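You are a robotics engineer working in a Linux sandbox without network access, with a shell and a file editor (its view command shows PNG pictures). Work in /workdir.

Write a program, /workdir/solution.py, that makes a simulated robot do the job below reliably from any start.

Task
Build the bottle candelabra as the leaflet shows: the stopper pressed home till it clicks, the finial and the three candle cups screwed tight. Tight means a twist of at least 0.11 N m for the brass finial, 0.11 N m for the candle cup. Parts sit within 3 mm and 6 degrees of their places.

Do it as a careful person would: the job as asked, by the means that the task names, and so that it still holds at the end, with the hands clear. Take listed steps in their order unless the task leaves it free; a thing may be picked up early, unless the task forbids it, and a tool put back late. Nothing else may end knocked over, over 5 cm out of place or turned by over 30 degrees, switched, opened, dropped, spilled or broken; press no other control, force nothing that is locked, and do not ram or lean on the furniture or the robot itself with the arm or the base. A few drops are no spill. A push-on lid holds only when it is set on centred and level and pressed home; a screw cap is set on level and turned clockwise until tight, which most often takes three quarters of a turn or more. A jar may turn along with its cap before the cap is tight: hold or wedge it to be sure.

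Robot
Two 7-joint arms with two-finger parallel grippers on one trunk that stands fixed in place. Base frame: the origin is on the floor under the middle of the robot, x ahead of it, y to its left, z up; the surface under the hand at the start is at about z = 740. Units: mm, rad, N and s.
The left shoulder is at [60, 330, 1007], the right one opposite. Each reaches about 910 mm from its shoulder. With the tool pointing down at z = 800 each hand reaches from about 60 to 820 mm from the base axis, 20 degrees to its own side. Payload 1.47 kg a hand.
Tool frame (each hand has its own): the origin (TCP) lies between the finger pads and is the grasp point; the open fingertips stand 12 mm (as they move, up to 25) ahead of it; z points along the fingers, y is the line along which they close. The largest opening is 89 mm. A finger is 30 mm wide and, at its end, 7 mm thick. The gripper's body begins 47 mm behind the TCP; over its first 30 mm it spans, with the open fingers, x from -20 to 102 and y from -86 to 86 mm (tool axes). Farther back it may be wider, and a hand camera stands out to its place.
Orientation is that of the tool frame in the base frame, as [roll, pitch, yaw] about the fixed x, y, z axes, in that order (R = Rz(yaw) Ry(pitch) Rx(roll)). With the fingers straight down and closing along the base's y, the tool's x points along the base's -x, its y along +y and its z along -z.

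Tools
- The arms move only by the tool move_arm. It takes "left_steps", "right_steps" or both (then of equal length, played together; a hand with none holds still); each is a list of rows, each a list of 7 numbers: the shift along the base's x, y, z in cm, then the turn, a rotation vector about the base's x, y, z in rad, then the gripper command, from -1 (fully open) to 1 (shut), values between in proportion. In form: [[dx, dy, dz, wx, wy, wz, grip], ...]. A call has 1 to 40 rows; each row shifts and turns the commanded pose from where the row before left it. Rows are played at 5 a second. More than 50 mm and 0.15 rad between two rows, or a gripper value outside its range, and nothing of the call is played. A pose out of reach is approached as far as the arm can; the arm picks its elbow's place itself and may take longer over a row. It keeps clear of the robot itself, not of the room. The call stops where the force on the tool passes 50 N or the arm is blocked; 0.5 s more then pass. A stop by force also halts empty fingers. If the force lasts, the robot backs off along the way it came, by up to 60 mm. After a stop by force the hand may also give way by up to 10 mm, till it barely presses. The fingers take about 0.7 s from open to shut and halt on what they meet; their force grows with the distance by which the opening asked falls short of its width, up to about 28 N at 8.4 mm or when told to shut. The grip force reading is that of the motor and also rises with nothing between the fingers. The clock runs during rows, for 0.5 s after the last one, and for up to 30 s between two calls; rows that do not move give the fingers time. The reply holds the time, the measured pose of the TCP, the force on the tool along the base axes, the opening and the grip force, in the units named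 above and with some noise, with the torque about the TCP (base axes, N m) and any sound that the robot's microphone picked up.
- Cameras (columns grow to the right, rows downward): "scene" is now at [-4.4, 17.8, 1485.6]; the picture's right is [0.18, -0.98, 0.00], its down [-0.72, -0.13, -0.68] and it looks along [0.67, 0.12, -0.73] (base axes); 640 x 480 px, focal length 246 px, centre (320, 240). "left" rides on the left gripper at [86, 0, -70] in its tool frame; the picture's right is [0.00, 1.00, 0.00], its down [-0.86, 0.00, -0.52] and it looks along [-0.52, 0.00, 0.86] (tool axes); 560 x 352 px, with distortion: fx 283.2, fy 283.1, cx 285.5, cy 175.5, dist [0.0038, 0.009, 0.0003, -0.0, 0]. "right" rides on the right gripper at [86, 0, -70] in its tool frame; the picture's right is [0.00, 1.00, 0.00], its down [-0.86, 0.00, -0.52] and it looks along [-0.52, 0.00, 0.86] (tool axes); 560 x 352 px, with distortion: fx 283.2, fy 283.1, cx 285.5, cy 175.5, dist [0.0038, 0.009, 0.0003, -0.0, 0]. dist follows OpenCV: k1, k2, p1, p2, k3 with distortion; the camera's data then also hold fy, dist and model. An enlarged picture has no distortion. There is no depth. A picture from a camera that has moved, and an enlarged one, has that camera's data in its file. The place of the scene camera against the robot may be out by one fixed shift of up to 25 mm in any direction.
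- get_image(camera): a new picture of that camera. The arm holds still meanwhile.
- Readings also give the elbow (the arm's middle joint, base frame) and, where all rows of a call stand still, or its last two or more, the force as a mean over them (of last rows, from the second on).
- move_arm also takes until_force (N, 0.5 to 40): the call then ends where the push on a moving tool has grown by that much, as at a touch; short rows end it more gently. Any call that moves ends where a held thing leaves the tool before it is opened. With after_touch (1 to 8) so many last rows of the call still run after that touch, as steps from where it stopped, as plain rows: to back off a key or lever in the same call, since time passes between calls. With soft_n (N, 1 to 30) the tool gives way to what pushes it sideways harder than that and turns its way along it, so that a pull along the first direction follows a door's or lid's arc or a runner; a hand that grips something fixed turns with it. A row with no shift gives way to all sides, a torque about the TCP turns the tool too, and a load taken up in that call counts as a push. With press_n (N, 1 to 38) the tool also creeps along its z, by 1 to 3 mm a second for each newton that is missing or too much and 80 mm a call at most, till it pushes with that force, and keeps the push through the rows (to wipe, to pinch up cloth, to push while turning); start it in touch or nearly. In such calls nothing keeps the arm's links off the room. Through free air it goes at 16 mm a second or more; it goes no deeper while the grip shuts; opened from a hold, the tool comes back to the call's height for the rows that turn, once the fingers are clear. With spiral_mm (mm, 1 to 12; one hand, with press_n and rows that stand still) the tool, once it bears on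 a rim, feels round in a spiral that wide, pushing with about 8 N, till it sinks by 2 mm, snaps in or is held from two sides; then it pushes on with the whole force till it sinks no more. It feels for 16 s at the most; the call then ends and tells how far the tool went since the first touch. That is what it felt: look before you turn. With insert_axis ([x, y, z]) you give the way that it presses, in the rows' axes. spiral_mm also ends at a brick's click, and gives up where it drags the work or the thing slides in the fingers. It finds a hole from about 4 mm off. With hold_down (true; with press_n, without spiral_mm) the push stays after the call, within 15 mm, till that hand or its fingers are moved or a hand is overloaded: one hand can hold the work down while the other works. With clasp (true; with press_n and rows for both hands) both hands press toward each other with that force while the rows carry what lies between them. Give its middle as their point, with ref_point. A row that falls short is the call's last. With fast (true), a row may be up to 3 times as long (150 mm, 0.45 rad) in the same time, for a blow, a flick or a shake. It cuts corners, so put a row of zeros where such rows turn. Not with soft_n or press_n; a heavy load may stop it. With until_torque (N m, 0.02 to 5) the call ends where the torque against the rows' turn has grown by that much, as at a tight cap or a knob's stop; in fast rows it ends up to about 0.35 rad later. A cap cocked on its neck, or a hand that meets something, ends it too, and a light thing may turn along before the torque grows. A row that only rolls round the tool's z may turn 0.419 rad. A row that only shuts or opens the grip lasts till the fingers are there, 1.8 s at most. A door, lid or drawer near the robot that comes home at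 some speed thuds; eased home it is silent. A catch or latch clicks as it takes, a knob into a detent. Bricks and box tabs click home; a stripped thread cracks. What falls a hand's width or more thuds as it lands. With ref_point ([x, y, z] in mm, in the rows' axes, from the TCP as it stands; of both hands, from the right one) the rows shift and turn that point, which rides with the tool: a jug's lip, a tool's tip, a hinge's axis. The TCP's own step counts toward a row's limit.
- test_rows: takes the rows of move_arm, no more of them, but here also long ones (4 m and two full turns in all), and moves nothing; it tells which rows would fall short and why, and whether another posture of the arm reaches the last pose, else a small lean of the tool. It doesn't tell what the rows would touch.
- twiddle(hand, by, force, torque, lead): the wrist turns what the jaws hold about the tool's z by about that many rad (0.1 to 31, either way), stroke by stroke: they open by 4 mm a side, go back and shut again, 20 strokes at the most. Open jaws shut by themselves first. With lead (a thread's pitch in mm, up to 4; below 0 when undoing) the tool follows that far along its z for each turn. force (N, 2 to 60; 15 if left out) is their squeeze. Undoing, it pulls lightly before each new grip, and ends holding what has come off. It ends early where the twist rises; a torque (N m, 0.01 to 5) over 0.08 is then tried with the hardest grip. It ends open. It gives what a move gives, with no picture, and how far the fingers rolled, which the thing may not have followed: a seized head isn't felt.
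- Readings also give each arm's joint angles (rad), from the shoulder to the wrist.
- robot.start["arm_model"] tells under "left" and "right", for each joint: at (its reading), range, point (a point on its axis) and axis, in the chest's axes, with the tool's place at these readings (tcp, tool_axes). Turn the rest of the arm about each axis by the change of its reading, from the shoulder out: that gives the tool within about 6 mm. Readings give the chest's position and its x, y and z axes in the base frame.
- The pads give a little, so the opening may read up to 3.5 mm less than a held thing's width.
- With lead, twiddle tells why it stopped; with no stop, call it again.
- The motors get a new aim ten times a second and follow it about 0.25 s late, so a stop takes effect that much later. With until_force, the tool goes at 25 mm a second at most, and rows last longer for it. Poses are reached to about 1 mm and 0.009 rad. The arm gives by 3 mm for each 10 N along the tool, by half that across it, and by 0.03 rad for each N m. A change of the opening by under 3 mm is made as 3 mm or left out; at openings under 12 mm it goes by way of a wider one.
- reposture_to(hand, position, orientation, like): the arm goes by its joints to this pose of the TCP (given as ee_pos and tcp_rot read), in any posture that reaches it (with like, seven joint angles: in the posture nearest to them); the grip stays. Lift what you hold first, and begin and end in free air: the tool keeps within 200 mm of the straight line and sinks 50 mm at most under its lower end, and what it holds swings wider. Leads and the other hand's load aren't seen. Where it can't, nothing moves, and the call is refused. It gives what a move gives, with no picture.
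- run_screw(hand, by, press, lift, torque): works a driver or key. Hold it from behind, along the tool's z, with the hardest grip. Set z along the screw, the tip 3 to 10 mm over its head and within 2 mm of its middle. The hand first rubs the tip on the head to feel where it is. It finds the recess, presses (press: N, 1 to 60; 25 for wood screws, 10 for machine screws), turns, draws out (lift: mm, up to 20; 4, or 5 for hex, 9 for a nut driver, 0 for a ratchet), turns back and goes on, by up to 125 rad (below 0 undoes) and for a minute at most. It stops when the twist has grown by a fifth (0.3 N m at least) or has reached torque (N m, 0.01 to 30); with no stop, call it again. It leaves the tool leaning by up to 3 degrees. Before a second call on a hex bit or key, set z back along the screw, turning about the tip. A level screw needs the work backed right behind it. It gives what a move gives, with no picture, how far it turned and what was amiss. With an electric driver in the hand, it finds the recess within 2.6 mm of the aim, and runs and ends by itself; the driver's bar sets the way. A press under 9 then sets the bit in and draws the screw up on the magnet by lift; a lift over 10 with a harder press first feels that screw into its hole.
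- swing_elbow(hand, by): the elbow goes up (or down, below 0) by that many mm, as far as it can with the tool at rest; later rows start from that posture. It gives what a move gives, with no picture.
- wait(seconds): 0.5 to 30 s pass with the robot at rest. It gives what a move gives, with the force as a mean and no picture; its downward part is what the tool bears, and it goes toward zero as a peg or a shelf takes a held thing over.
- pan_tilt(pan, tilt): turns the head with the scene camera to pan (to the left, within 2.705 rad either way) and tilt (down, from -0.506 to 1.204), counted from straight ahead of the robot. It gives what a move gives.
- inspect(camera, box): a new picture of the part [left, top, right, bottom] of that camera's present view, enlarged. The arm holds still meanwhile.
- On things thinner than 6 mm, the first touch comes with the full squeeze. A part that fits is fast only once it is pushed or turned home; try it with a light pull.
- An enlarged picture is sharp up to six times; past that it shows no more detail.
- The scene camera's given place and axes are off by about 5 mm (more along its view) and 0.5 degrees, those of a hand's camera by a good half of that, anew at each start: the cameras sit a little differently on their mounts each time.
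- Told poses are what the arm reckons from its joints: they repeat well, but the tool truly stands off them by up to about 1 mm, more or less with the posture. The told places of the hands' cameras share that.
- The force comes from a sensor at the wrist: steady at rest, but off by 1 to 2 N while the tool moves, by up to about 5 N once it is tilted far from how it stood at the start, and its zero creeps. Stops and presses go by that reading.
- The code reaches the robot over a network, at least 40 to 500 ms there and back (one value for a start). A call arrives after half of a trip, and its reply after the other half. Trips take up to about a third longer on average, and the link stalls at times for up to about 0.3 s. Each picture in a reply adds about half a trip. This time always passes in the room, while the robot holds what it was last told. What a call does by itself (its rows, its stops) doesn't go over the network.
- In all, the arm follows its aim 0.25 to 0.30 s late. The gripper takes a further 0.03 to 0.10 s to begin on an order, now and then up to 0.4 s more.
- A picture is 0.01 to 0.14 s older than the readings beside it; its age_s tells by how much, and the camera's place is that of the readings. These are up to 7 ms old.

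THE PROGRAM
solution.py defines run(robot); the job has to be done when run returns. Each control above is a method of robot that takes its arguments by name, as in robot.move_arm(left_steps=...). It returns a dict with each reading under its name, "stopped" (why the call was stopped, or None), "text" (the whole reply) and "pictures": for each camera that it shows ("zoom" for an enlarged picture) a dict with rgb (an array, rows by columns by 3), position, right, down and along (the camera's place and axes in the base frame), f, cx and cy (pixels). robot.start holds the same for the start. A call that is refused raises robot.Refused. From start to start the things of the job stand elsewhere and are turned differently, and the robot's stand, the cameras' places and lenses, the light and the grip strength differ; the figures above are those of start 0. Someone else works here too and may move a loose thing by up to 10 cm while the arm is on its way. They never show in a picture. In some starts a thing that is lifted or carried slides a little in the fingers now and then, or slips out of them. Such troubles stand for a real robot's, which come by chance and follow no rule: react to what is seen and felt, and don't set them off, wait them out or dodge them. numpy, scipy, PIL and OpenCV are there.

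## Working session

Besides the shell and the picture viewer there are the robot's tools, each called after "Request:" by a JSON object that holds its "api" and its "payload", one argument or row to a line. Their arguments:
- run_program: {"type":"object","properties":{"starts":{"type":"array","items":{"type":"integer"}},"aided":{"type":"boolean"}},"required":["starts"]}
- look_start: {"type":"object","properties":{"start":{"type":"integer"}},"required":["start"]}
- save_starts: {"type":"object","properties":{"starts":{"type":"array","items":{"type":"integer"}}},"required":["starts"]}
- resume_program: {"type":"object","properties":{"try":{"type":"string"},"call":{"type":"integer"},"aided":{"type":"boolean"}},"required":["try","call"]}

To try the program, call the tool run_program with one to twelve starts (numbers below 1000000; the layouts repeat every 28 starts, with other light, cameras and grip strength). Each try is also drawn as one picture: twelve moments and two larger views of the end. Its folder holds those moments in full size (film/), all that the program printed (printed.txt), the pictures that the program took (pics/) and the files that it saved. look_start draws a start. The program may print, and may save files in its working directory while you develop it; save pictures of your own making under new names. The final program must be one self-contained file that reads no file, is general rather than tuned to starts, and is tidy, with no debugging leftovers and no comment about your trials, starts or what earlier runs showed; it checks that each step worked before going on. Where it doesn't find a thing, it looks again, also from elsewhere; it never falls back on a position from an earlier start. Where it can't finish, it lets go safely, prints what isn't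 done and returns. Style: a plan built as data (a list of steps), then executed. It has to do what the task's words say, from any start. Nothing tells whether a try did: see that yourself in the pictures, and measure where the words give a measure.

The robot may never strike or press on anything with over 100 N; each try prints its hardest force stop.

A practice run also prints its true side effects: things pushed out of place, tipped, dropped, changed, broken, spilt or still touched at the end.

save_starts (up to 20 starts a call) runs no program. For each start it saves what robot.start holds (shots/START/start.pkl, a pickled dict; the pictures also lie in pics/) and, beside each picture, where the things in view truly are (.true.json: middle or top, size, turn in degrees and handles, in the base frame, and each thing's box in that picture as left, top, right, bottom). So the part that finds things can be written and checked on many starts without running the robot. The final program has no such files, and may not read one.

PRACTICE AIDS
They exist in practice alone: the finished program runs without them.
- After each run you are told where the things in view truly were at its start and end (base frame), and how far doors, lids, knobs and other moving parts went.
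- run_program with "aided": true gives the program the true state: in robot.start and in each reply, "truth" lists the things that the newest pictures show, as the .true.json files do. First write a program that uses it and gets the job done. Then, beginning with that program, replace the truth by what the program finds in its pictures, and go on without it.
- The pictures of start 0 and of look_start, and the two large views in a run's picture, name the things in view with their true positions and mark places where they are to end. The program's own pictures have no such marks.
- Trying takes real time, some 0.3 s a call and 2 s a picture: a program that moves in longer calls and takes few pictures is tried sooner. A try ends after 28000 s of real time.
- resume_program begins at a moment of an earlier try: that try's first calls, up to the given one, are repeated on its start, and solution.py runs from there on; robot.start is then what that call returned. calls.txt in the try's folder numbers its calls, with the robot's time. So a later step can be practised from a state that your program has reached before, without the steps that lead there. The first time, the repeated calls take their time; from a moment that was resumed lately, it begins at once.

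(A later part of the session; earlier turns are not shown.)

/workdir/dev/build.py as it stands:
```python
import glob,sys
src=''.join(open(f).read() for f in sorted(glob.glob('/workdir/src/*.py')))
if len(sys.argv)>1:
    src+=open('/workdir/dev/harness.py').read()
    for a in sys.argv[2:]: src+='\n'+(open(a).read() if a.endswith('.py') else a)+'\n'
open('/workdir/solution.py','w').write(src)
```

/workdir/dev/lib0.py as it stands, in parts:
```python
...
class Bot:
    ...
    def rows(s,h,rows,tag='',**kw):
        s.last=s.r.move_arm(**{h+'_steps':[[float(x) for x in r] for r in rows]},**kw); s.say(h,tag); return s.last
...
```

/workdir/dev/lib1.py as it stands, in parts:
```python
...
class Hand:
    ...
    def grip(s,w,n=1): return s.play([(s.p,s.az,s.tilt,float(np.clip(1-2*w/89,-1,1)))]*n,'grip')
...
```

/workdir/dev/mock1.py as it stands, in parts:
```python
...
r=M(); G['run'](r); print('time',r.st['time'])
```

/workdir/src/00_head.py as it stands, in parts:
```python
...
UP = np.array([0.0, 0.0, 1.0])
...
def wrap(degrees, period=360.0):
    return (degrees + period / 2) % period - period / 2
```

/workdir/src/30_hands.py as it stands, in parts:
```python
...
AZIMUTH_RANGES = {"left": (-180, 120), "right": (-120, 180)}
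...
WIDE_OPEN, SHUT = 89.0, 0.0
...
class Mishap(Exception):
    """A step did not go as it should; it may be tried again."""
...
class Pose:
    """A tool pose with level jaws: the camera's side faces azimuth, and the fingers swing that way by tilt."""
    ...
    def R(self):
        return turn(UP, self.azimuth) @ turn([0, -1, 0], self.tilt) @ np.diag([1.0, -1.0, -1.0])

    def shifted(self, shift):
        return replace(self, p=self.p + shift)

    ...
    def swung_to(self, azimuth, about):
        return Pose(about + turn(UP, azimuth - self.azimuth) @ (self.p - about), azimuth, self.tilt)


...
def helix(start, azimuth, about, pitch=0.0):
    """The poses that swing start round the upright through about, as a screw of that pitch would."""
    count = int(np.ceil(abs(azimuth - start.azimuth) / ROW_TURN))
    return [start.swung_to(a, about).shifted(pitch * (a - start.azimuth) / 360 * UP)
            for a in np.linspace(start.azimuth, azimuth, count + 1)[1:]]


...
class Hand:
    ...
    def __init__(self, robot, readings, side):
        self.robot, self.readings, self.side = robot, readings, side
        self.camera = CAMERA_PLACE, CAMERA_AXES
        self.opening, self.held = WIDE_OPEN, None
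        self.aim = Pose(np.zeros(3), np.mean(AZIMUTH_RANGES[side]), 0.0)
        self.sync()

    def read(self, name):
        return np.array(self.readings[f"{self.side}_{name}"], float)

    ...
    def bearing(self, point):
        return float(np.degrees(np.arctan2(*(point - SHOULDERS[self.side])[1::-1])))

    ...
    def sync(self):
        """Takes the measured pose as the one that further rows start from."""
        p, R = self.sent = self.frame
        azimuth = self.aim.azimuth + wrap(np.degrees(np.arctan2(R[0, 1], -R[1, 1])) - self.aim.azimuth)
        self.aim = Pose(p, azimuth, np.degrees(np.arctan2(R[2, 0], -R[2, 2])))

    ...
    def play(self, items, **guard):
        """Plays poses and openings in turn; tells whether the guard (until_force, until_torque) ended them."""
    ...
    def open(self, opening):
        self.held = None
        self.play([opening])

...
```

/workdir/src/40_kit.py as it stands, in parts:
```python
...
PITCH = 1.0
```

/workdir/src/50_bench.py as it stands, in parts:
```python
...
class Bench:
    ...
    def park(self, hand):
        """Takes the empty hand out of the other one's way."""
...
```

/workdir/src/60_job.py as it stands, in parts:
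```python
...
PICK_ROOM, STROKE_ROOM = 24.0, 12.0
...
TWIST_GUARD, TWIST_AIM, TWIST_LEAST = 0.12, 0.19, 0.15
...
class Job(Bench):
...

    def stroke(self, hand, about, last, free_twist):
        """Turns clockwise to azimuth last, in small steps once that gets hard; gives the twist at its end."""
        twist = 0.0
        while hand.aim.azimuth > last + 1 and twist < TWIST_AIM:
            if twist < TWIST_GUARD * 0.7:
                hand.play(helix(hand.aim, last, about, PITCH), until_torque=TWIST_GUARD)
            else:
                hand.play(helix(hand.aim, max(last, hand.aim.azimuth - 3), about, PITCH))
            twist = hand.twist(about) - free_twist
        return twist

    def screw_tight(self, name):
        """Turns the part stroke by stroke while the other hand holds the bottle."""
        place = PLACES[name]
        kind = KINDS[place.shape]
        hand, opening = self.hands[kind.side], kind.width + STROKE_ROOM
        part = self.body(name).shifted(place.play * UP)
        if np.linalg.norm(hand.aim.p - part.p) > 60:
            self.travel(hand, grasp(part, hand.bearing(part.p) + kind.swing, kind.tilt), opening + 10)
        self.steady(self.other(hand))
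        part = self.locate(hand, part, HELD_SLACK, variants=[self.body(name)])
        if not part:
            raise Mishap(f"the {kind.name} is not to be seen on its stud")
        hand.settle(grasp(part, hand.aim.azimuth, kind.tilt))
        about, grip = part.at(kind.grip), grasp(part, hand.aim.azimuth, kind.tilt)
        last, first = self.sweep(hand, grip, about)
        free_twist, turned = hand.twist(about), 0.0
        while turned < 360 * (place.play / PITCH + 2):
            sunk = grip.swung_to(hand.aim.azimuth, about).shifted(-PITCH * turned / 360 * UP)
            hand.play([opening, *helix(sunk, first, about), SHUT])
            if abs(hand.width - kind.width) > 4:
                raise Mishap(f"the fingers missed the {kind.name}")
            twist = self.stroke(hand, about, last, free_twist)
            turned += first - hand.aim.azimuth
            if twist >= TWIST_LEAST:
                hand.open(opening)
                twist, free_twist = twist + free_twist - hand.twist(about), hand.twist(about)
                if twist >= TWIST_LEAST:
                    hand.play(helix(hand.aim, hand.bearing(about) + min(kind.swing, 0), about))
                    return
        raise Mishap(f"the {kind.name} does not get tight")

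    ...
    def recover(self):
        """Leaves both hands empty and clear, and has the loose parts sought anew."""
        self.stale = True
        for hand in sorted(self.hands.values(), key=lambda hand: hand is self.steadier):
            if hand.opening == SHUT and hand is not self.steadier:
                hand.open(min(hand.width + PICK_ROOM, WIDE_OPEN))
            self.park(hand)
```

```bash
cd /workdir && grep -n -B3 -A12 "torque grew" runs/016_start1/printed.txt | cut -c1-250 | tail -70; grep -n -A8 "torque grew" runs/020_start2/printed.txt | cut -c1-250 | tail -30
```

```text
4-[275.9] by r p=[755.3  61.3 999.2] e=[ 0.2 -0.1  2.4] az=69.7 t=41.8 F=[0.  0.5 1.9] T=[-0.11, -0.03, -0.09] w=26.1 gf=27.7  
5-   T three-armed bracket [703.0, 68.0, 939.0] yaw -91.0 tilt 0 [920.0, 958.0]
6-   T candle cup [757.0, 67.0, 972.0] yaw 40.0 tilt 0 [955.0, 988.0]
7:[278.2] stroke r p=[751.5  63.9 999.2] e=[0. 0. 0.] az=20.1 t=42.1 F=[ 0.5 -0.9  1.1] T=[-0.13, -0.27, -0.03] w=26.1 gf=27.7 stopped in row 8 (right hand): the torque grew by the amount asked; the commande 
8-   T three-armed bracket [703.0, 68.0, 939.0] yaw -92.0 tilt 0 [919.0, 959.0]
9-   T candle cup [757.0, 67.0, 972.0] yaw -10.0 tilt 0 [956.0, 989.0]
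10-[279.4] grip r p=[751.6  63.9 999. ] e=[ 0.1  0.  -0.2] az=20.1 t=42.1 F=[-0.6 -0.2  0.5] T=[0.0, -0.02, 0.0] w=37.8 gf=0.0  
11-[281.4] back r p=[755.2  61.3 998.9] e=[-0.9  0.4 -0.3] az=70.1 t=41.9 F=[-0.5  0.   0.4] T=[-0.04, -0.03, -0.06] w=37.8 gf=0.2  
12-[282.6] grip r p=[756.   60.5 999.5] e=[-0.1 -0.4  0.3] az=70.2 t=41.9 F=[-0.4 -0.5  0.9] T=[-0.04, -0.13, -0.06] w=25.7 gf=27.9  
13-[283.8] tight r p=[755.4  60.7 999.2] e=[-0.2 -0.3  0. ] az=66.2 t=42.0 F=[-0.3 -0.3  0.3] T=[-0.01, -0.08, -0.07] w=25.7 gf=27.7  
14-[284.8] tight r p=[755.   60.8 999.1] e=[-0.2 -0.3 -0.1] az=62.1 t=42.0 F=[-0.6  0.1  0.7] T=[-0.02, -0.04, -0.07] w=25.7 gf=27.8  
15-[285.8] tight r p=[754.7  61.2 999.3] e=[-0.  -0.   0.1] az=58.2 t=42.0 F=[-0.5 -0.1  0.4] T=[-0.07, -0.04, -0.07] w=25.7 gf=28.1  
16-[286.8] tight r p=[754.3  61.3 999.3] e=[-0.  -0.1  0.1] az=54.3 t=42.0 F=[-0.4 -0.1  0.2] T=[-0.01, -0.07, -0.07] w=25.7 gf=27.7  
17-[287.9] tight r p=[754.2  61.4 999.3] e=[ 0.3 -0.2  0.1] az=50.2 t=42.0 F=[-0.5  0.   0.2] T=[-0.03, -0.05, -0.05] w=25.7 gf=27.4  
18-[288.9] tight r p=[754.   61.4 999.1] e=[ 0.5 -0.4 -0.1] az=46.1 t=42.0 F=[-0.6  0.   0.3] T=[-0.04, -0.07, -0.04] w=25.7 gf=27.4  
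19-[289.9] tight r p=[753.7  61.7 999.1] e=[ 0.5 -0.4 -0.1] az=42.2 t=42.0 F=[-0.5 -0.2  0.4] T=[-0.06, -0.07, -0.05] w=25.7 gf=28.0  
140:[182.6] stroke l p=[683.4  69.6 962.3] e=[0. 0. 0.] az=112.0 t=0.1 F=[0.7 0.4 0.7] T=[0.03, 0.01, -0.02] w=22.1 gf=27.6 stopped in row 2 (left hand): the torque grew by the amount asked; the commanded 
141-[183.6] tight l p=[683.5  69.7 962.3] e=[ 0.1 -0.   0. ] az=108.1 t=0.0 F=[0.4 0.1 0.1] T=[-0.01, 0.01, 0.04] w=22.1 gf=28.0  
142-[184.8] tight l p=[683.5  69.8 962.3] e=[ 0.1 -0.   0. ] az=104.4 t=0.0 F=[0.2 0.  0. ] T=[0.0, -0.01, 0.03] w=22.1 gf=28.1  
143-[185.8] tight l p=[683.6  69.8 962.3] e=[ 0.2 -0.1  0. ] az=100.2 t=0.0 F=[ 0.3 -0.2 -0.1] T=[0.01, 0.0, 0.04] w=22.1 gf=27.9  
144-[186.8] tight l p=[683.4  69.9 962.2] e=[ 0.  -0.2 -0.1] az=96.3 t=-0.1 F=[ 0.2 -0.5  0. ] T=[-0.01, -0.03, 0.05] w=22.1 gf=27.3  
145-[187.8] tight l p=[683.4  70.3 962.2] e=[ 0.   0.1 -0.1] az=92.4 t=-0.1 F=[ 0.2 -1.1 -0.1] T=[-0.06, -0.01, 0.05] w=22.1 gf=27.7  
146-[188.8] tight l p=[683.5  70.4 962.2] e=[ 0.1  0.1 -0.1] az=88.3 t=-0.2 F=[ 0.3 -1.2 -0.1] T=[0.0, -0.02, 0.06] w=22.1 gf=28.0  
147-[189.8] tight l p=[683.5  70.2 962.2] e=[ 0.1 -0.2 -0.1] az=84.3 t=0.0 F=[ 0.4 -2.3 -0.1] T=[-0.17, -0.01, 0.04] w=22.1 gf=28.0  
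148-[190.9] tight l p=[683.7  71.  962.3] e=[0.3 0.5 0. ] az=80.1 t=-0.2 F=[-0.4 -2.6  0.2] T=[-0.09, 0.01, 0.07] w=21.6 gf=27.9  
```

```bash
cd /workdir && grep -n -B12 -A25 "torque grew" runs/020_start2/printed.txt | cut -c1-330 | tail -60; grep -n -B3 -A25 "torque grew" runs/020_start3/printed.txt | cut -c1-200 | tail -32
```

```text
128-[156.4] by l p=[683.5  69.4 964.5] e=[-1.9  0.8 -0.9] az=120.1 t=-0.2 F=[0.1 0.  0. ] T=[0.0, 0.01, 0.0] w=30.1 gf=0.0  
129-[157.4] grip l p=[683.6  69.3 964.6] e=[-1.8  0.7 -0.8] az=120.1 t=-0.2 F=[0.3 0.1 0.2] T=[-0.01, 0.01, 0.0] w=21.6 gf=27.9  
130-[163.8] stroke l p=[684.8  70.2 963.4] e=[-1.6  0.6 -2. ] az=-180.0 t=0.0 F=[-0.7 -0.9 -0.3] T=[-0.01, -0.02, 0.02] w=21.6 gf=28.1  
131-[164.8] grip l p=[684.8  70.2 964.7] e=[-1.6  0.6 -0.7] az=-180.0 t=0.0 F=[ 0.1  0.1 -0.1] T=[-0.01, 0.02, 0.0] w=29.6 gf=0.1  
132-[168.1] back l p=[683.5  69.1 963.5] e=[-1.9  0.5 -1.9] az=120.5 t=0.1 F=[ 0.1  0.4 -0.1] T=[-0.04, 0.01, 0.01] w=29.6 gf=0.0  
133-[168.9] by l p=[683.5  69.1 963.7] e=[-1.9  0.5 -0.9] az=120.3 t=0.1 F=[-0.1  0.1  0. ] T=[-0.01, -0.02, 0.0] w=29.6 gf=0.1  
134-[169.9] grip l p=[683.6  69.2 963. ] e=[-1.8  0.6 -1.6] az=120.3 t=0.0 F=[0.3 0.4 0.6] T=[0.0, -0.05, 0.0] w=20.8 gf=27.8  
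135-[175.3] stroke l p=[684.6  70.2 962.2] e=[-1.8  0.6 -2.4] az=-179.9 t=-0.1 F=[-1.1 -1.3  0.2] T=[-0.04, -0.04, 0.01] w=20.8 gf=27.7  
136-[176.3] grip l p=[684.5  70.2 963.6] e=[-1.9  0.6 -1. ] az=-179.9 t=-0.2 F=[0. 0. 0.] T=[0.01, 0.0, 0.0] w=30.1 gf=0.1  
137-[179.5] back l p=[683.2  69.5 963. ] e=[-2.2  0.9 -1.6] az=120.6 t=0.0 F=[-0.1 -0.1 -0.1] T=[0.03, -0.02, 0.0] w=30.1 gf=0.1  
138-[180.6] by l p=[683.1  69.4 962.1] e=[-2.3  0.8 -1.6] az=120.3 t=0.0 F=[-0.2 -0.1  0. ] T=[0.01, -0.03, 0.01] w=30.1 gf=0.0  
139-[181.6] grip l p=[683.3  69.7 962.3] e=[-2.1  1.1 -1.4] az=120.3 t=-0.0 F=[0.9 0.9 0.6] T=[0.01, -0.04, 0.01] w=22.1 gf=28.2  
140:[182.6] stroke l p=[683.4  69.6 962.3] e=[0. 0. 0.] az=112.0 t=0.1 F=[0.7 0.4 0.7] T=[0.03, 0.01, -0.02] w=22.1 gf=27.6 stopped in row 2 (left hand): the torque grew by the amount asked; the commanded 
141-[183.6] tight l p=[683.5  69.7 962.3] e=[ 0.1 -0.   0. ] az=108.1 t=0.0 F=[0.4 0.1 0.1] T=[-0.01, 0.01, 0.04] w=22.1 gf=28.0  
142-[184.8] tight l p=[683.5  69.8 962.3] e=[ 0.1 -0.   0. ] az=104.4 t=0.0 F=[0.2 0.  0. ] T=[0.0, -0.01, 0.03] w=22.1 gf=28.1  
143-[185.8] tight l p=[683.6  69.8 962.3] e=[ 0.2 -0.1  0. ] az=100.2 t=0.0 F=[ 0.3 -0.2 -0.1] T=[0.01, 0.0, 0.04] w=22.1 gf=27.9  
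144-[186.8] tight l p=[683.4  69.9 962.2] e=[ 0.  -0.2 -0.1] az=96.3 t=-0.1 F=[ 0.2 -0.5  0. ] T=[-0.01, -0.03, 0.05] w=22.1 gf=27.3  
145-[187.8] tight l p=[683.4  70.3 962.2] e=[ 0.   0.1 -0.1] az=92.4 t=-0.1 F=[ 0.2 -1.1 -0.1] T=[-0.06, -0.01, 0.05] w=22.1 gf=27.7  
146-[188.8] tight l p=[683.5  70.4 962.2] e=[ 0.1  0.1 -0.1] az=88.3 t=-0.2 F=[ 0.3 -1.2 -0.1] T=[0.0, -0.02, 0.06] w=22.1 gf=28.0  
147-[189.8] tight l p=[683.5  70.2 962.2] e=[ 0.1 -0.2 -0.1] az=84.3 t=0.0 F=[ 0.4 -2.3 -0.1] T=[-0.17, -0.01, 0.04] w=22.1 gf=28.0  
148-[190.9] tight l p=[683.7  71.  962.3] e=[0.3 0.5 0. ] az=80.1 t=-0.2 F=[-0.4 -2.6  0.2] T=[-0.09, 0.01, 0.07] w=21.6 gf=27.9  
149-[191.9] tight l p=[683.7  70.7 962.3] e=[0.2 0.1 0. ] az=76.3 t=0.0 F=[ 0.  -2.5 -0.2] T=[-0.14, 0.0, 0.06] w=21.6 gf=28.4  
150-[192.9] tight l p=[683.7  71.  962.3] e=[0.2 0.3 0. ] az=72.5 t=0.0 F=[-0.1 -3.3 -0.1] T=[-0.19, -0.02, 0.07] w=21.6 gf=27.7  
151-[193.9] grip l p=[683.3  71.6 962.6] e=[-0.2  0.9  0.3] az=71.9 t=0.0 F=[ 0.  -0.2  0. ] T=[0.03, 0.0, 0.0] w=39.7 gf=0.0  
152-[195.1] by l p=[ 683.2   72.1 1002. ] e=[-0.3  1.4 -0.3] az=72.0 t=-0.0 F=[0.  0.3 0. ] T=[-0.03, 0.0, 0.0] w=40.0 gf=0.1  
153-[196.3] grip r p=[681.9  69.6 826.6] e=[-0.3 -0.4  0.6] az=-0.2 t=69.9 F=[ 0.3 -0.2 -0.2] T=[0.0, -0.04, 0.06] w=88.8 gf=0.1  
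154-[198.4] to r p=[559.1  68.8 861. ] e=[-0.9 -1.2  1. ] az=-0.1 t=69.9 F=[ 0.7  0.  -0.6] T=[0.0, -0.07, 0.03] w=88.8 gf=0.0  
155-[200.3] to r p=[479.6 -49.5 999.8] e=[-0.4  0.5 -0.2] az=20.0 t=42.2 F=[ 0.5  0.3 -0.1] T=[-0.04, 0.02, 0.01] w=88.8 gf=0.0  
156-[204.3] to l p=[ 499.6  331.1 1019.6] e=[-0.4  1.1 -0.4] az=-60.0 t=0.2 F=[0.2 0.1 0.2] T=[0.0, 0.03, -0.01] w=39.7 gf=0.0  
157-  STATE finial [('bottle', [684.0, 69.0, 834.0], 0), ('bracket', [701.0, 63.0, 939.0], 0), ('pan', [575.0, -65.0, 754.0], 0), ('candle', [725.0, -80.0, 784.0], 0), ('pan', [575.0, -143.0, 754.0], 0), ('candle', [725.0, -145.0, 784.0], 0), ('pan', [575.0, -221.0, 754.0], 0), ('candle', [725.0, -210.0, 784.0], 0), ('stopper', 
158-[205.5] to r p=[ 570.3  -67.8 1000.9] e=[-0.3 -0.2  0.9] az=29.5 t=41.9 F=[0.1 0.2 0.3] T=[-0.03, 0.02, 0.01] w=69.6 gf=0.0  
159-[207.2] to r p=[570.1 -68.4 828.1] e=[-0.5 -0.8  0.6] az=29.8 t=42.0 F=[ 0.4 -0.1 -0.3] T=[0.0, 0.0, 0.04] w=69.6 gf=0.1  
160-   look pan0_pre0 ([575.0, -65.0, 754.0], 0.0, 0)
161-[208.4] to r p=[570.  -68.2 790.7] e=[-0.6 -0.6  1.2] az=29.8 t=42.0 F=[ 0.5  0.  -0.5] T=[0.0, 0.0, 0.04] w=69.6 gf=0.1  
162-[209.6] to r p=[569.9 -68.4 778.3] e=[-0.7 -0.8  0.8] az=29.8 t=42.0 F=[ 0.6 -0.3 -0.4] T=[0.03, 0.02, 0.07] w=69.6 gf=0.0  
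163-[211.4] grip r p=[569.9 -68.5 778.4] e=[-0.7 -0.9  0.9] az=29.8 t=42.0 F=[ 0.6 -0.2 -0.4] T=[0.03, 0.02, 0.07] w=47.2 gf=27.5  
164-      H drip pan [575.0, -65.0, 755.0] d [  5.1   3.5 -23.4] yaw 0.0 tilt 0 [749.0, 760.0]
165-[212.8] by r p=[570.  -68.2 803.2] e=[-0.6 -0.6  0.7] az=29.8 t=42.0 F=[ 0.3 -0.4 -0.5] T=[0.04, -0.02, 0.06] w=47.2 gf=27.3  
144-[178.1] back l p=[685.6  70.7 963.7] e=[ 0.7  1.6 -1.1] az=120.5 t=0.2 F=[ 0.3 -0.1  0.4] T=[0.01, 0.03, -0.01] w=30.0 gf=0.1  
145-[178.9] by l p=[685.5  70.8 962.5] e=[ 0.6  1.7 -1.5] az=120.2 t=0.2 F=[-0.2  0.1  0.1] T=[-0.01, -0.03, 0.0] w=30.0 gf=0.1  
146-[179.9] grip l p=[685.5  71.  962.5] e=[ 0.6  1.9 -1.5] az=120.2 t=0.2 F=[0.1 0.5 0.2] T=[-0.01, -0.04, 0.0] w=22.0 gf=28.1  
147:[181.8] stroke l p=[683.8  71.3 962.5] e=[0. 0. 0.] az=37.8 t=0.2 F=[0.1 0.1 0.8] T=[-0.04, -0.01, -0.03] w=22.0 gf=28.0 stopped in row 7 (left hand): the torque grew by the amount asked; the comm
148-[182.9] tight l p=[684.1  71.5 962.5] e=[0.3 0.1 0. ] az=34.1 t=0.1 F=[ 0.3 -0.2  0.1] T=[-0.01, -0.02, 0.02] w=22.0 gf=27.3  
149-[183.9] tight l p=[684.2  71.5 962.5] e=[0.3 0.  0. ] az=30.2 t=0.2 F=[-0.1 -0.4  0. ] T=[-0.08, -0.04, 0.03] w=22.0 gf=28.1  
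150-[184.9] tight l p=[684.3  71.5 962.4] e=[ 0.4 -0.  -0.1] az=26.0 t=0.1 F=[ 0.  -0.3  0.1] T=[0.0, -0.04, 0.04] w=22.0 gf=28.0  
151-[185.9] tight l p=[684.3  71.4 962.4] e=[ 0.4 -0.2 -0.1] az=22.2 t=0.1 F=[0.  0.1 0. ] T=[0.01, -0.01, 0.04] w=22.0 gf=27.8  
152-[186.9] tight l p=[684.3  71.4 962.4] e=[ 0.3 -0.3 -0.1] az=18.0 t=0.2 F=[0.1 0.1 0.1] T=[-0.01, -0.02, 0.04] w=22.0 gf=27.8  
153-[187.9] tight l p=[684.3  71.4 962.4] e=[ 0.3 -0.4 -0.1] az=13.9 t=0.2 F=[0.2 0.  0.2] T=[0.0, 0.0, 0.05] w=22.0 gf=28.0  
154-[188.9] tight l p=[684.5  71.1 962.2] e=[ 0.4 -0.7 -0.3] az=10.3 t=0.2 F=[-0.2  0.1  0.1] T=[-0.01, -0.05, 0.06] w=22.0 gf=28.3  
155-[189.9] tight l p=[684.5  71.1 962.2] e=[ 0.4 -0.8 -0.3] az=6.0 t=0.2 F=[-0.1  0.   0.1] T=[-0.01, -0.04, 0.05] w=22.0 gf=28.3  
156-[190.9] tight l p=[684.5  71.1 962.2] e=[ 0.3 -0.8 -0.3] az=2.3 t=0.2 F=[0.  0.1 0.1] T=[0.01, -0.02, 0.05] w=22.0 gf=27.9  
157-[191.9] tight l p=[684.5  71.1 962.1] e=[ 0.2 -0.9 -0.4] az=-2.0 t=0.2 F=[0.  0.2 0.1] T=[-0.01, -0.02, 0.07] w=22.0 gf=27.8  
158-[193.1] grip l p=[684.1  71.1 962.3] e=[-0.2 -0.9 -0.2] az=-2.0 t=0.2 F=[-0.1  0.   0. ] T=[0.0, -0.03, 0.0] w=39.9 gf=0.0  
159-[194.1] by l p=[ 684.3   70.9 1002.1] e=[ 0.  -1.1 -0.4] az=-2.0 t=0.3 F=[-0.1 -0.1  0. ] T=[0.01, -0.02, 0.0] w=39.9 gf=0.0  
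160-[195.3] grip r p=[682.4  70.7 826.8] e=[ 0.2 -0.3  0.8] az=0.1 t=70.1 F=[-0.1  0.3  0.5] T=[-0.02, 0.04, 0.07] w=88.9 gf=0.1  
161-[197.5] to r p=[560.   69.9 861. ] e=[ 0.  -0.1  1. ] az=0.2 t=70.2 F=[0.1 0.5 0.6] T=[-0.03, 0.07, 0.05] w=88.9 gf=0.0  
162-[199.4] to r p=[ 480.3  -50.3 1000.5] e=[ 0.3 -0.3  0.5] az=20.2 t=42.4 F=[-0.4  0.   0.3] T=[-0.02, -0.02, 0.04] w=88.9 gf=0.0  
163-[202.5] to l p=[ 500.2  329.1 1019.8] e=[ 0.2 -0.9 -0.2] az=-59.8 t=0.0 F=[-0.1  0.1  0.1] T=[0.0, -0.02, 0.0] w=39.9 gf=0.1  
164-  STATE finial [('bottle', [686.0, 70.0, 834.0], 0), ('bracket', [703.0, 66.0, 939.0], 0), ('pan', [575.0, -65.0, 754.0], 0), ('candle', [725.0, -80.0, 784.0], 0), ('pan', [575.0, -143.0, 754.0], 
165-[203.7] to r p=[ 571.   -67.  1000.7] e=[0.4 0.6 0.7] az=30.0 t=42.1 F=[-0.1 -0.1  0.8] T=[-0.01, 0.04, 0.07] w=69.5 gf=0.1  
166-[205.3] to r p=[571.2 -68.  828.8] e=[ 0.6 -0.4  1.3] az=30.1 t=42.2 F=[ 0.2 -0.3  0.6] T=[-0.01, 0.06, 0.09] w=69.5 gf=0.1  
167-   look pan0_pre0 ([575.0, -65.0, 754.0], 0.0, 0)
168-[206.3] to r p=[571.7 -67.8 791. ] e=[ 1.1 -0.2  1.5] az=30.1 t=42.2 F=[-0.1  0.7  0. ] T=[-0.1, -0.01, -0.01] w=69.5 gf=0.0  
169-[207.5] to r p=[570.8 -67.1 778.3] e=[0.2 0.5 0.8] az=30.1 t=42.1 F=[-0.1  0.   0.3] T=[-0.02, 0.01, 0.06] w=69.5 gf=0.0  
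170-[209.3] grip r p=[570.7 -68.2 778.7] e=[ 0.1 -0.6  1.2] az=30.0 t=42.2 F=[-0.1  0.   0.3] T=[-0.02, 0.01, 0.05] w=47.1 gf=27.8  
171-      H drip pan [575.0, -66.0, 754.0] d [  4.3   2.2 -24.7] yaw 0.0 tilt 0 [749.0, 760.0]
172-[210.7] by r p=[570.9 -68.1 803.5] e=[ 0.3 -0.5  1. ] az=30.0 t=42.1 F=[-0.1  0.   0. ] T=[-0.02, 0.0, 0.05] w=47.1 gf=27.9  
```

```bash
cd /workdir && python3 - <<'EOF'
import re
p='src/30_hands.py'; s=open(p).read()
s=s.replace('''        azimuth = self.aim.azimuth + wrap(np.degrees(np.arctan2(R[0, 1], -R[1, 1])) - self.aim.azimuth)
''','''        middle = np.mean(AZIMUTH_RANGES[self.side])
        azimuth = middle + wrap(np.degrees(np.arctan2(R[0, 1], -R[1, 1])) - middle)
''')
s=s.replace('''        self.aim = Pose(np.zeros(3), np.mean(AZIMUTH_RANGES[side]), 0.0)
        self.sync()
''','''        self.aim = self.sent = None
        self.sync()
''')
open(p,'w').write(s)
p='src/60_job.py'; s=open(p).read()
a=s.index('    def stroke('); b=s.index('    def screw_tight(')
s=s[:a]+'''    def tighten(self, hand, about, last, opening):
        """Turns on in small steps till the twist is ample, and lets go; gives the twist that the part bore."""
        free_twist = twist = hand.twist(about)
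        for azimuth in np.arange(hand.aim.azimuth, last, -4)[1:13]:
            hand.play(helix(hand.aim, azimuth, about, PITCH))
            twist = hand.twist(about)
            if twist - free_twist >= TWIST_AIM:
                break
        hand.open(opening)
        return twist - hand.twist(about)

'''+s[b:]
a=s.index('        free_twist, turned = hand.twist(about), 0.0'); b=s.index('        raise Mishap(f"the {kind.name} does not get tight")')
s=s[:a]+'''        turned, twist = 0.0, 0.0
        while turned < 360 * (place.play / PITCH + 2):
            sunk = grip.swung_to(hand.aim.azimuth, about).shifted(-PITCH * turned / 360 * UP)
            hand.play([opening, *helix(sunk, first, about), SHUT])
            if abs(hand.width - kind.width) > 4:
                raise Mishap(f"the fingers missed the {kind.name}")
            if twist < TWIST_GUARD:
                twist = TWIST_GUARD * hand.play(helix(hand.aim, last, about, PITCH), until_torque=TWIST_GUARD)
            else:
                twist = self.tighten(hand, about, last, opening)
            turned += first - hand.aim.azimuth
            if twist >= TWIST_LEAST:
                hand.play(helix(hand.aim, hand.bearing(about) + min(kind.swing, 0), about))
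                return
'''+s[b:]
s=s.replace('''        for hand in sorted(self.hands.values(), key=lambda hand: hand is self.steadier):
            if hand.opening == SHUT and hand is not self.steadier:
                hand.open(min(hand.width + PICK_ROOM, WIDE_OPEN))
            self.park(hand)
''','''        for hand in sorted(self.hands.values(), key=lambda hand: hand is self.steadier):
            if hand.opening == SHUT and hand is not self.steadier:
                hand.open(min(hand.width + PICK_ROOM, WIDE_OPEN))
            self.park(hand)
''')
open(p,'w').write(s)
EOF
cat dev/mock1.py | head -80; python3 dev/build.py && timeout 300 python3 dev/mock1.py | tail -30
```

```text
"""Dry run of the logic: perfect fits, a crude contact model."""
import pickle,json,sys,os,numpy as np
from scipy.spatial.transform import Rotation as Rot
os.makedirs('/tmp/mock',exist_ok=True); os.chdir('/tmp/mock')
G={'__name__':'sol'}; import types; m=types.ModuleType('sol'); sys.modules['sol']=m; G=m.__dict__
exec(compile(open('/workdir/solution.py').read(),'solution.py','exec'),G)
import traceback
class M:
    class Refused(Exception): pass
    def __init__(s):
        s.start=pickle.load(open('/workdir/shots/1/start.pkl','rb')); s.st=dict(s.start); s.worst=0; s.turned=0
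    def move_arm(s,**k):
        s.st=dict(s.st,stopped=None,text=''); names=[f.name for f in traceback.extract_stack()]
        for h in('left','right'):
            rows=k.get(h+'_steps') or []; assert len(rows)<=40
            for r in rows:
                assert np.linalg.norm(r[:3])<=5.0001 and np.linalg.norm(r[3:6])<=.15 and abs(r[6])<=1,r
                s.st[h+'_ee_pos']=p=np.array(s.st[h+'_ee_pos'])+10*np.array(r[:3]); R=Rot.from_rotvec(r[3:6])*Rot.from_euler('xyz',s.st[h+'_tcp_rot'])
                s.st[h+'_tcp_rot']=R.as_euler('xyz'); d=np.linalg.norm(p-247*R.as_matrix()[:,2]-G['SHOULDERS'][h])
                if d>715: print('REACH',h,p.round(),round(d),names[-4:])
                f=[f for f in traceback.walk_stack(None) if 'kind' in f[0].f_locals or f[0].f_code.co_name=='steady']
                w=58 if f and f[0][0].f_code.co_name=='steady' else f[0][0].f_locals['kind'].width if f else 20
                s.st[h+'_width']=(1-r[6])*44.5 if r[6]<1 else w; s.st['time']+=.2 if any(r[:6]) else .5
                if 'stroke' in names: s.turned-=np.degrees(r[5])
            if not rows: continue
            if 'set_on' in names: s.turned=0
            s.st[h+'_ft_force']=[0,0,-3 if 'thread_catches' in names and rows[0][2]>0.05 else 3 if 'thread_catches' in names else 0]
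            s.st[h+'_torque']=[0,0,.2*(s.turned>2100 and rows[-1][6]==1)]
            if 'press_home' in names: s.st['text']='heard: snap'
        s.st['time']+=.8
        return s.st
    def get_image(s,camera): return dict(s.st,pictures=s.start['pictures'])
    def inspect(s,camera,box):
        assert 0<=box[0]<box[2]<=560.001 and 0<=box[1]<box[3]<=352.001,box
        return dict(s.st,pictures={'zoom':s.start['pictures'][camera]})
B=G['Body']; Z=748.6
home={G['FOOT']:[(685,70,Z)],G['BOTTLE']:[(710,210,Z)],G['STOPPER']:[(575,205,751)],G['FINIAL']:[(570,135,Z)],G['BRACKET']:[(645,315,757)],
 G['PAN']:[(575,y,Z) for y in(-65,-143,-221)],G['CUP']:[(647,y,Z) for y in(-75,-145,-215)],G['CANDLE']:[(725,y,Z) for y in(-80,-145,-210)]}
G['Bench'].sightings=lambda s,views,shape,fallen=False:[B(shape,np.array(p,float),match=.9) for p in home[shape]]
G['best_fit']=G['fit']=lambda view,body,*a,**k:G['replace'](body,match=.9)
if 'DEV' in G: G['DEV']['save']=False
r=M(); G['run'](r); print('time',r.st['time'])
Trying to start the finial on its thread: the hand does not hold the bottle.
Trying to start the finial on its thread: the hand does not hold the bottle.
Trying to start the finial on its thread: the hand does not hold the bottle.
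Not done: start the finial on its thread; screw the finial tight; square the bracket for the pans; set pan 1 on its stud; set pan 2 on its stud; set pan 3 on its stud; start cup 1 on its thread; screw cup 1 tight; start cup 2 on its thread; screw cup 2 tight; start cup 3 on its thread; screw cup 3 tight; square the bracket for the candles; stand candle 1 in its cup; stand candle 2 in its cup; stand candle 3 in its cup; check the candelabra and go clear.
time 197.39999999999884
```

```bash
cd /workdir && python3 - <<'EOF'
p='dev/mock1.py'; s=open(p).read()
s=s.replace("if 'stroke' in names: s.turned-=np.degrees(r[5])","if 'screw_tight' in names and r[6]==1 and r[5]<0: s.turned-=np.degrees(r[5])")
s=s.replace("traceback.walk_stack(None)","traceback.walk_stack(sys._getframe())")
s=s.replace("s.st[h+'_torque']=[0,0,.2*(s.turned>2100 and rows[-1][6]==1)]","s.st[h+'_torque']=[0,0,.2*(s.turned>2100 and rows[-1][6]==1 and 'tighten' in names)]\n            if s.turned>2100 and k.get('until_torque'): s.st['stopped']='torque'")
open(p,'w').write(s)
EOF
python3 dev/build.py dev && timeout 300 python3 dev/mock1.py | tail -30; grep -c . /tmp/mock/log.txt
```

```text
The candelabra is built.
time 1104.8000000000634
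443
```

Request:
{"api": "run_program", "payload": {
  "starts": [1,7,9,10],
  "aided": true
}}

```text
start 1: the program ran to its end; ended at 509 s after 223 calls; force stops 0; side effects: none; picture: runs/024_start1/film.png
truly, at the start (base frame, mm): small banded bottle middle [710.0, 210.0, 824.0], turned 0.0 degrees; three-armed bracket middle [663.0, 315.0, 775.0], turned -90.0 degrees; drip pan middle [575.0, -65.0, 754.0], turned 0.0 degrees; short red candle middle [725.0, -80.0, 784.0], turned 0.0 degrees; drip pan middle [575.0, -143.0, 754.0], turned 0.0 degrees; short red candle middle [725.0, -145.0, 784.0], turned 0.0 degrees; drip pan middle [575.0, -221.0, 754.0], turned 0.0 degrees; short red candle middle [725.0, -210.0, 784.0], turned 0.0 degrees; brass stopper middle [575.0, 205.0, 779.0], turned 0.0 degrees; brass finial middle [570.0, 135.0, 765.0], turned 0.0 degrees; candle cup middle [647.0, -75.0, 765.0], turned 0.0 degrees; candle cup middle [647.0, -145.0, 765.0], turned 0.0 degrees; candle cup middle [647.0, -215.0, 765.0], turned 0.0 degrees; work board middle [650.0, 70.0, 756.0], turned -90.0 degrees; iron foot middle [685.0, 70.0, 766.0], turned -90.0 degrees
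truly, at the end (base frame, mm): small banded bottle middle [556.0, -160.0, 781.0], turned -58.0 degrees; three-armed bracket middle [651.0, -113.0, 785.0], turned -66.0 degrees; drip pan middle [779.0, 33.0, 752.0], turned 24.0 degrees; short red candle middle [725.0, -80.0, 784.0], turned 0.0 degrees; drip pan middle [617.0, -130.0, 754.0], turned -1.0 degrees; short red candle middle [725.0, -145.0, 784.0], turned 0.0 degrees; drip pan middle [575.0, -221.0, 754.0], turned 0.0 degrees; short red candle middle [725.0, -210.0, 784.0], turned 0.0 degrees; brass stopper middle [622.0, -115.0, 790.0], turned -50.0 degrees; brass finial middle [653.0, -93.0, 795.0], turned 94.0 degrees; candle cup middle [648.0, -78.0, 765.0], turned 7.0 degrees; candle cup middle [645.0, -152.0, 765.0], turned 2.0 degrees; candle cup middle [647.0, -215.0, 765.0], turned 0.0 degrees; folded yellow t-shirt middle [668.0, 608.0, 771.0], turned -89.0 degrees; tea towel middle [677.0, -489.0, 761.0], its own corners [[565.0, -495.0, 741.0], [656.0, -537.0, 741.0], [805.0, -512.0, 741.0], [662.0, -516.0, 799.0]], 20% lying open; folded yellow t-shirt middle [679.0, 601.0, 750.0], turned -91.0 degrees
Trying to set the bottle into the foot: the bottle is not where it was seen.
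Trying to set pan 1 on its stud: something is in the way to the pan.
Trying to set pan 1 on its stud: something is in the way to the pan.
Trying to set pan 1 on its stud: the pan does not go onto its place.
Not done: set pan 1 on its stud; set pan 2 on its stud; set pan 3 on its stud; start cup 1 on its thread; screw cup 1 tight; start cup 2 on its thread; screw cup 2 tight; start cup 3 on its thread; screw cup 3 tight; square the bracket for the candles; stand candle 1 in its cup; stand candle 2 in its cup; stand candle 3 in its cup; check the candelabra and go clear.

start 7: the program ran to its end; ended at 235 s after 80 calls; force stops 0; side effects: none; picture: runs/024_start7/film.png
truly, at the start (base frame, mm): small banded bottle middle [710.0, 210.0, 824.0], turned 0.0 degrees; three-armed bracket middle [663.0, 315.0, 775.0], turned -90.0 degrees; drip pan middle [575.0, -65.0, 754.0], turned 0.0 degrees; short red candle middle [725.0, -80.0, 784.0], turned 0.0 degrees; drip pan middle [575.0, -143.0, 754.0], turned 0.0 degrees; short red candle middle [725.0, -145.0, 784.0], turned 0.0 degrees; drip pan middle [575.0, -221.0, 754.0], turned 0.0 degrees; short red candle middle [725.0, -210.0, 784.0], turned 0.0 degrees; brass stopper middle [575.0, 205.0, 779.0], turned 0.0 degrees; brass finial middle [570.0, 135.0, 765.0], turned 0.0 degrees; candle cup middle [647.0, -75.0, 765.0], turned 0.0 degrees; candle cup middle [647.0, -145.0, 765.0], turned 0.0 degrees; candle cup middle [647.0, -215.0, 765.0], turned 0.0 degrees; work board middle [650.0, 70.0, 756.0], turned -90.0 degrees; iron foot middle [685.0, 70.0, 766.0], turned -90.0 degrees
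truly, at the end (base frame, mm): small banded bottle middle [685.0, 69.0, 834.0], turned -13.0 degrees; three-armed bracket middle [663.0, 315.0, 775.0], turned -90.0 degrees; drip pan middle [575.0, -65.0, 754.0], turned 0.0 degrees; short red candle middle [725.0, -80.0, 784.0], turned 0.0 degrees; drip pan middle [575.0, -143.0, 754.0], turned 0.0 degrees; short red candle middle [725.0, -145.0, 784.0], turned 0.0 degrees; drip pan middle [575.0, -221.0, 754.0], turned 0.0 degrees; short red candle middle [725.0, -210.0, 784.0], turned 0.0 degrees; brass stopper middle [589.0, 152.0, 765.0], turned 29.0 degrees; brass finial middle [570.0, 135.0, 765.0], turned 0.0 degrees; candle cup middle [647.0, -75.0, 765.0], turned 0.0 degrees; candle cup middle [647.0, -145.0, 765.0], turned 0.0 degrees; candle cup middle [647.0, -215.0, 765.0], turned 0.0 degrees; folded yellow t-shirt middle [668.0, 608.0, 771.0], turned -89.0 degrees; tea towel middle [677.0, -489.0, 761.0], its own corners [[565.0, -495.0, 741.0], [656.0, -537.0, 741.0], [805.0, -512.0, 741.0], [662.0, -516.0, 799.0]], 20% lying open; folded yellow t-shirt middle [679.0, 601.0, 750.0], turned -91.0 degrees
Trying to set the stopper into the bottle: the stopper does not go onto its place.
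Trying to set the stopper into the bottle: no stopper is to be had.
Trying to set the stopper into the bottle: no stopper is to be had.
Not done: set the stopper into the bottle; press the stopper home; set the bracket on the stopper; start the finial on its thread; screw the finial tight; square the bracket for the pans; set pan 1 on its stud; set pan 2 on its stud; set pan 3 on its stud; start cup 1 on its thread; screw cup 1 tight; start cup 2 on its thread; screw cup 2 tight; start cup 3 on its thread; screw cup 3 tight; square the bracket for the candles; stand candle 1 in its cup; stand candle 2 in its cup; stand candle 3 in its cup; check the candelabra and go clear.

start 9: the program ran to its end; ended at 442 s after 180 calls; force stops 0; side effects: none; picture: runs/024_start9/film.png
truly, at the start (base frame, mm): small banded bottle middle [710.0, 210.0, 824.0], turned 0.0 degrees; three-armed bracket middle [663.0, 315.0, 775.0], turned -90.0 degrees; drip pan middle [575.0, -65.0, 754.0], turned 0.0 degrees; short red candle middle [725.0, -80.0, 784.0], turned 0.0 degrees; drip pan middle [575.0, -143.0, 754.0], turned 0.0 degrees; short red candle middle [725.0, -145.0, 784.0], turned 0.0 degrees; drip pan middle [575.0, -221.0, 754.0], turned 0.0 degrees; short red candle middle [725.0, -210.0, 784.0], turned 0.0 degrees; brass stopper middle [575.0, 205.0, 779.0], turned 0.0 degrees; brass finial middle [570.0, 135.0, 765.0], turned 0.0 degrees; candle cup middle [647.0, -75.0, 765.0], turned 0.0 degrees; candle cup middle [647.0, -145.0, 765.0], turned 0.0 degrees; candle cup middle [647.0, -215.0, 765.0], turned 0.0 degrees; work board middle [650.0, 70.0, 756.0], turned -90.0 degrees; iron foot middle [685.0, 70.0, 766.0], turned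 -90.0 degrees
truly, at the end (base frame, mm): small banded bottle middle [593.0, -118.0, 790.0], turned -24.0 degrees; three-armed bracket middle [651.0, -29.0, 786.0], turned -29.0 degrees; drip pan middle [575.0, -65.0, 754.0], turned 0.0 degrees; short red candle middle [725.0, -80.0, 784.0], turned 0.0 degrees; drip pan middle [563.0, -164.0, 754.0], turned 9.0 degrees; short red candle middle [725.0, -145.0, 784.0], turned 0.0 degrees; drip pan middle [575.0, -221.0, 754.0], turned 0.0 degrees; short red candle middle [725.0, -210.0, 784.0], turned 0.0 degrees; brass stopper middle [627.0, -44.0, 793.0], turned -23.0 degrees; brass finial middle [642.0, -10.0, 795.0], turned 156.0 degrees; candle cup middle [647.0, -75.0, 765.0], turned 0.0 degrees; candle cup middle [647.0, -145.0, 765.0], turned 0.0 degrees; candle cup middle [647.0, -215.0, 765.0], turned 0.0 degrees; folded yellow t-shirt middle [668.0, 608.0, 771.0], turned -89.0 degrees; tea towel middle [677.0, -489.0, 761.0], its own corners [[565.0, -495.0, 741.0], [656.0, -537.0, 741.0], [805.0, -512.0, 741.0], [662.0, -516.0, 799.0]], 20% lying open; folded yellow t-shirt middle [679.0, 601.0, 750.0], turned -91.0 degrees
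Trying to set pan 1 on its stud: something is in the way to the pan.
Trying to set pan 1 on its stud: something is in the way to the pan.
Trying to set pan 1 on its stud: something is in the way to the pan.
Not done: set pan 1 on its stud; set pan 2 on its stud; set pan 3 on its stud; start cup 1 on its thread; screw cup 1 tight; start cup 2 on its thread; screw cup 2 tight; start cup 3 on its thread; screw cup 3 tight; square the bracket for the candles; stand candle 1 in its cup; stand candle 2 in its cup; stand candle 3 in its cup; check the candelabra and go clear.

start 10: the program ran to its end; ended at 544 s after 246 calls; force stops 0; side effects: none; picture: runs/024_start10/film.png
truly, at the start (base frame, mm): small banded bottle middle [710.0, 210.0, 824.0], turned 0.0 degrees; three-armed bracket middle [663.0, 315.0, 775.0], turned -90.0 degrees; drip pan middle [575.0, -65.0, 754.0], turned 0.0 degrees; short red candle middle [725.0, -80.0, 784.0], turned 0.0 degrees; drip pan middle [575.0, -143.0, 754.0], turned 0.0 degrees; short red candle middle [725.0, -145.0, 784.0], turned 0.0 degrees; drip pan middle [575.0, -221.0, 754.0], turned 0.0 degrees; short red candle middle [725.0, -210.0, 784.0], turned 0.0 degrees; brass stopper middle [575.0, 205.0, 779.0], turned 0.0 degrees; brass finial middle [570.0, 135.0, 765.0], turned 0.0 degrees; candle cup middle [647.0, -75.0, 765.0], turned 0.0 degrees; candle cup middle [647.0, -145.0, 765.0], turned 0.0 degrees; candle cup middle [647.0, -215.0, 765.0], turned 0.0 degrees; work board middle [650.0, 70.0, 756.0], turned -90.0 degrees; iron foot middle [685.0, 70.0, 766.0], turned -90.0 degrees
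truly, at the end (base frame, mm): small banded bottle middle [548.0, -63.0, 788.0], turned -51.0 degrees; three-armed bracket middle [641.0, -11.0, 785.0], turned -58.0 degrees; drip pan middle [571.0, -64.0, 763.0], turned 3.0 degrees; short red candle middle [725.0, -80.0, 784.0], turned 0.0 degrees; drip pan middle [789.0, 38.0, 750.0], turned 49.0 degrees; short red candle middle [725.0, -145.0, 784.0], turned 0.0 degrees; drip pan middle [758.0, 2.0, 754.0], turned 47.0 degrees; short red candle middle [725.0, -210.0, 784.0], turned 0.0 degrees; brass stopper middle [612.0, -13.0, 793.0], turned -50.0 degrees; brass finial middle [642.0, 10.0, 796.0], turned 129.0 degrees; candle cup middle [647.0, -75.0, 765.0], turned 0.0 degrees; candle cup middle [647.0, -145.0, 765.0], turned 0.0 degrees; candle cup middle [647.0, -215.0, 765.0], turned 0.0 degrees; folded yellow t-shirt middle [668.0, 608.0, 771.0], turned -89.0 degrees; tea towel middle [677.0, -489.0, 761.0], its own corners [[565.0, -495.0, 741.0], [656.0, -537.0, 741.0], [805.0, -512.0, 741.0], [662.0, -516.0, 799.0]], 20% lying open; folded yellow t-shirt middle [679.0, 601.0, 750.0], turned -91.0 degrees
Trying to set pan 1 on its stud: the pan is not where it was seen.
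Trying to set pan 1 on its stud: the pan does not go onto its place.
Trying to set pan 1 on its stud: the pan does not go onto its place.
Not done: set pan 1 on its stud; set pan 2 on its stud; set pan 3 on its stud; start cup 1 on its thread; screw cup 1 tight; start cup 2 on its thread; screw cup 2 tight; start cup 3 on its thread; screw cup 3 tight; square the bracket for the candles; stand candle 1 in its cup; stand candle 2 in its cup; stand candle 3 in its cup; check the candelabra and go clear.
```

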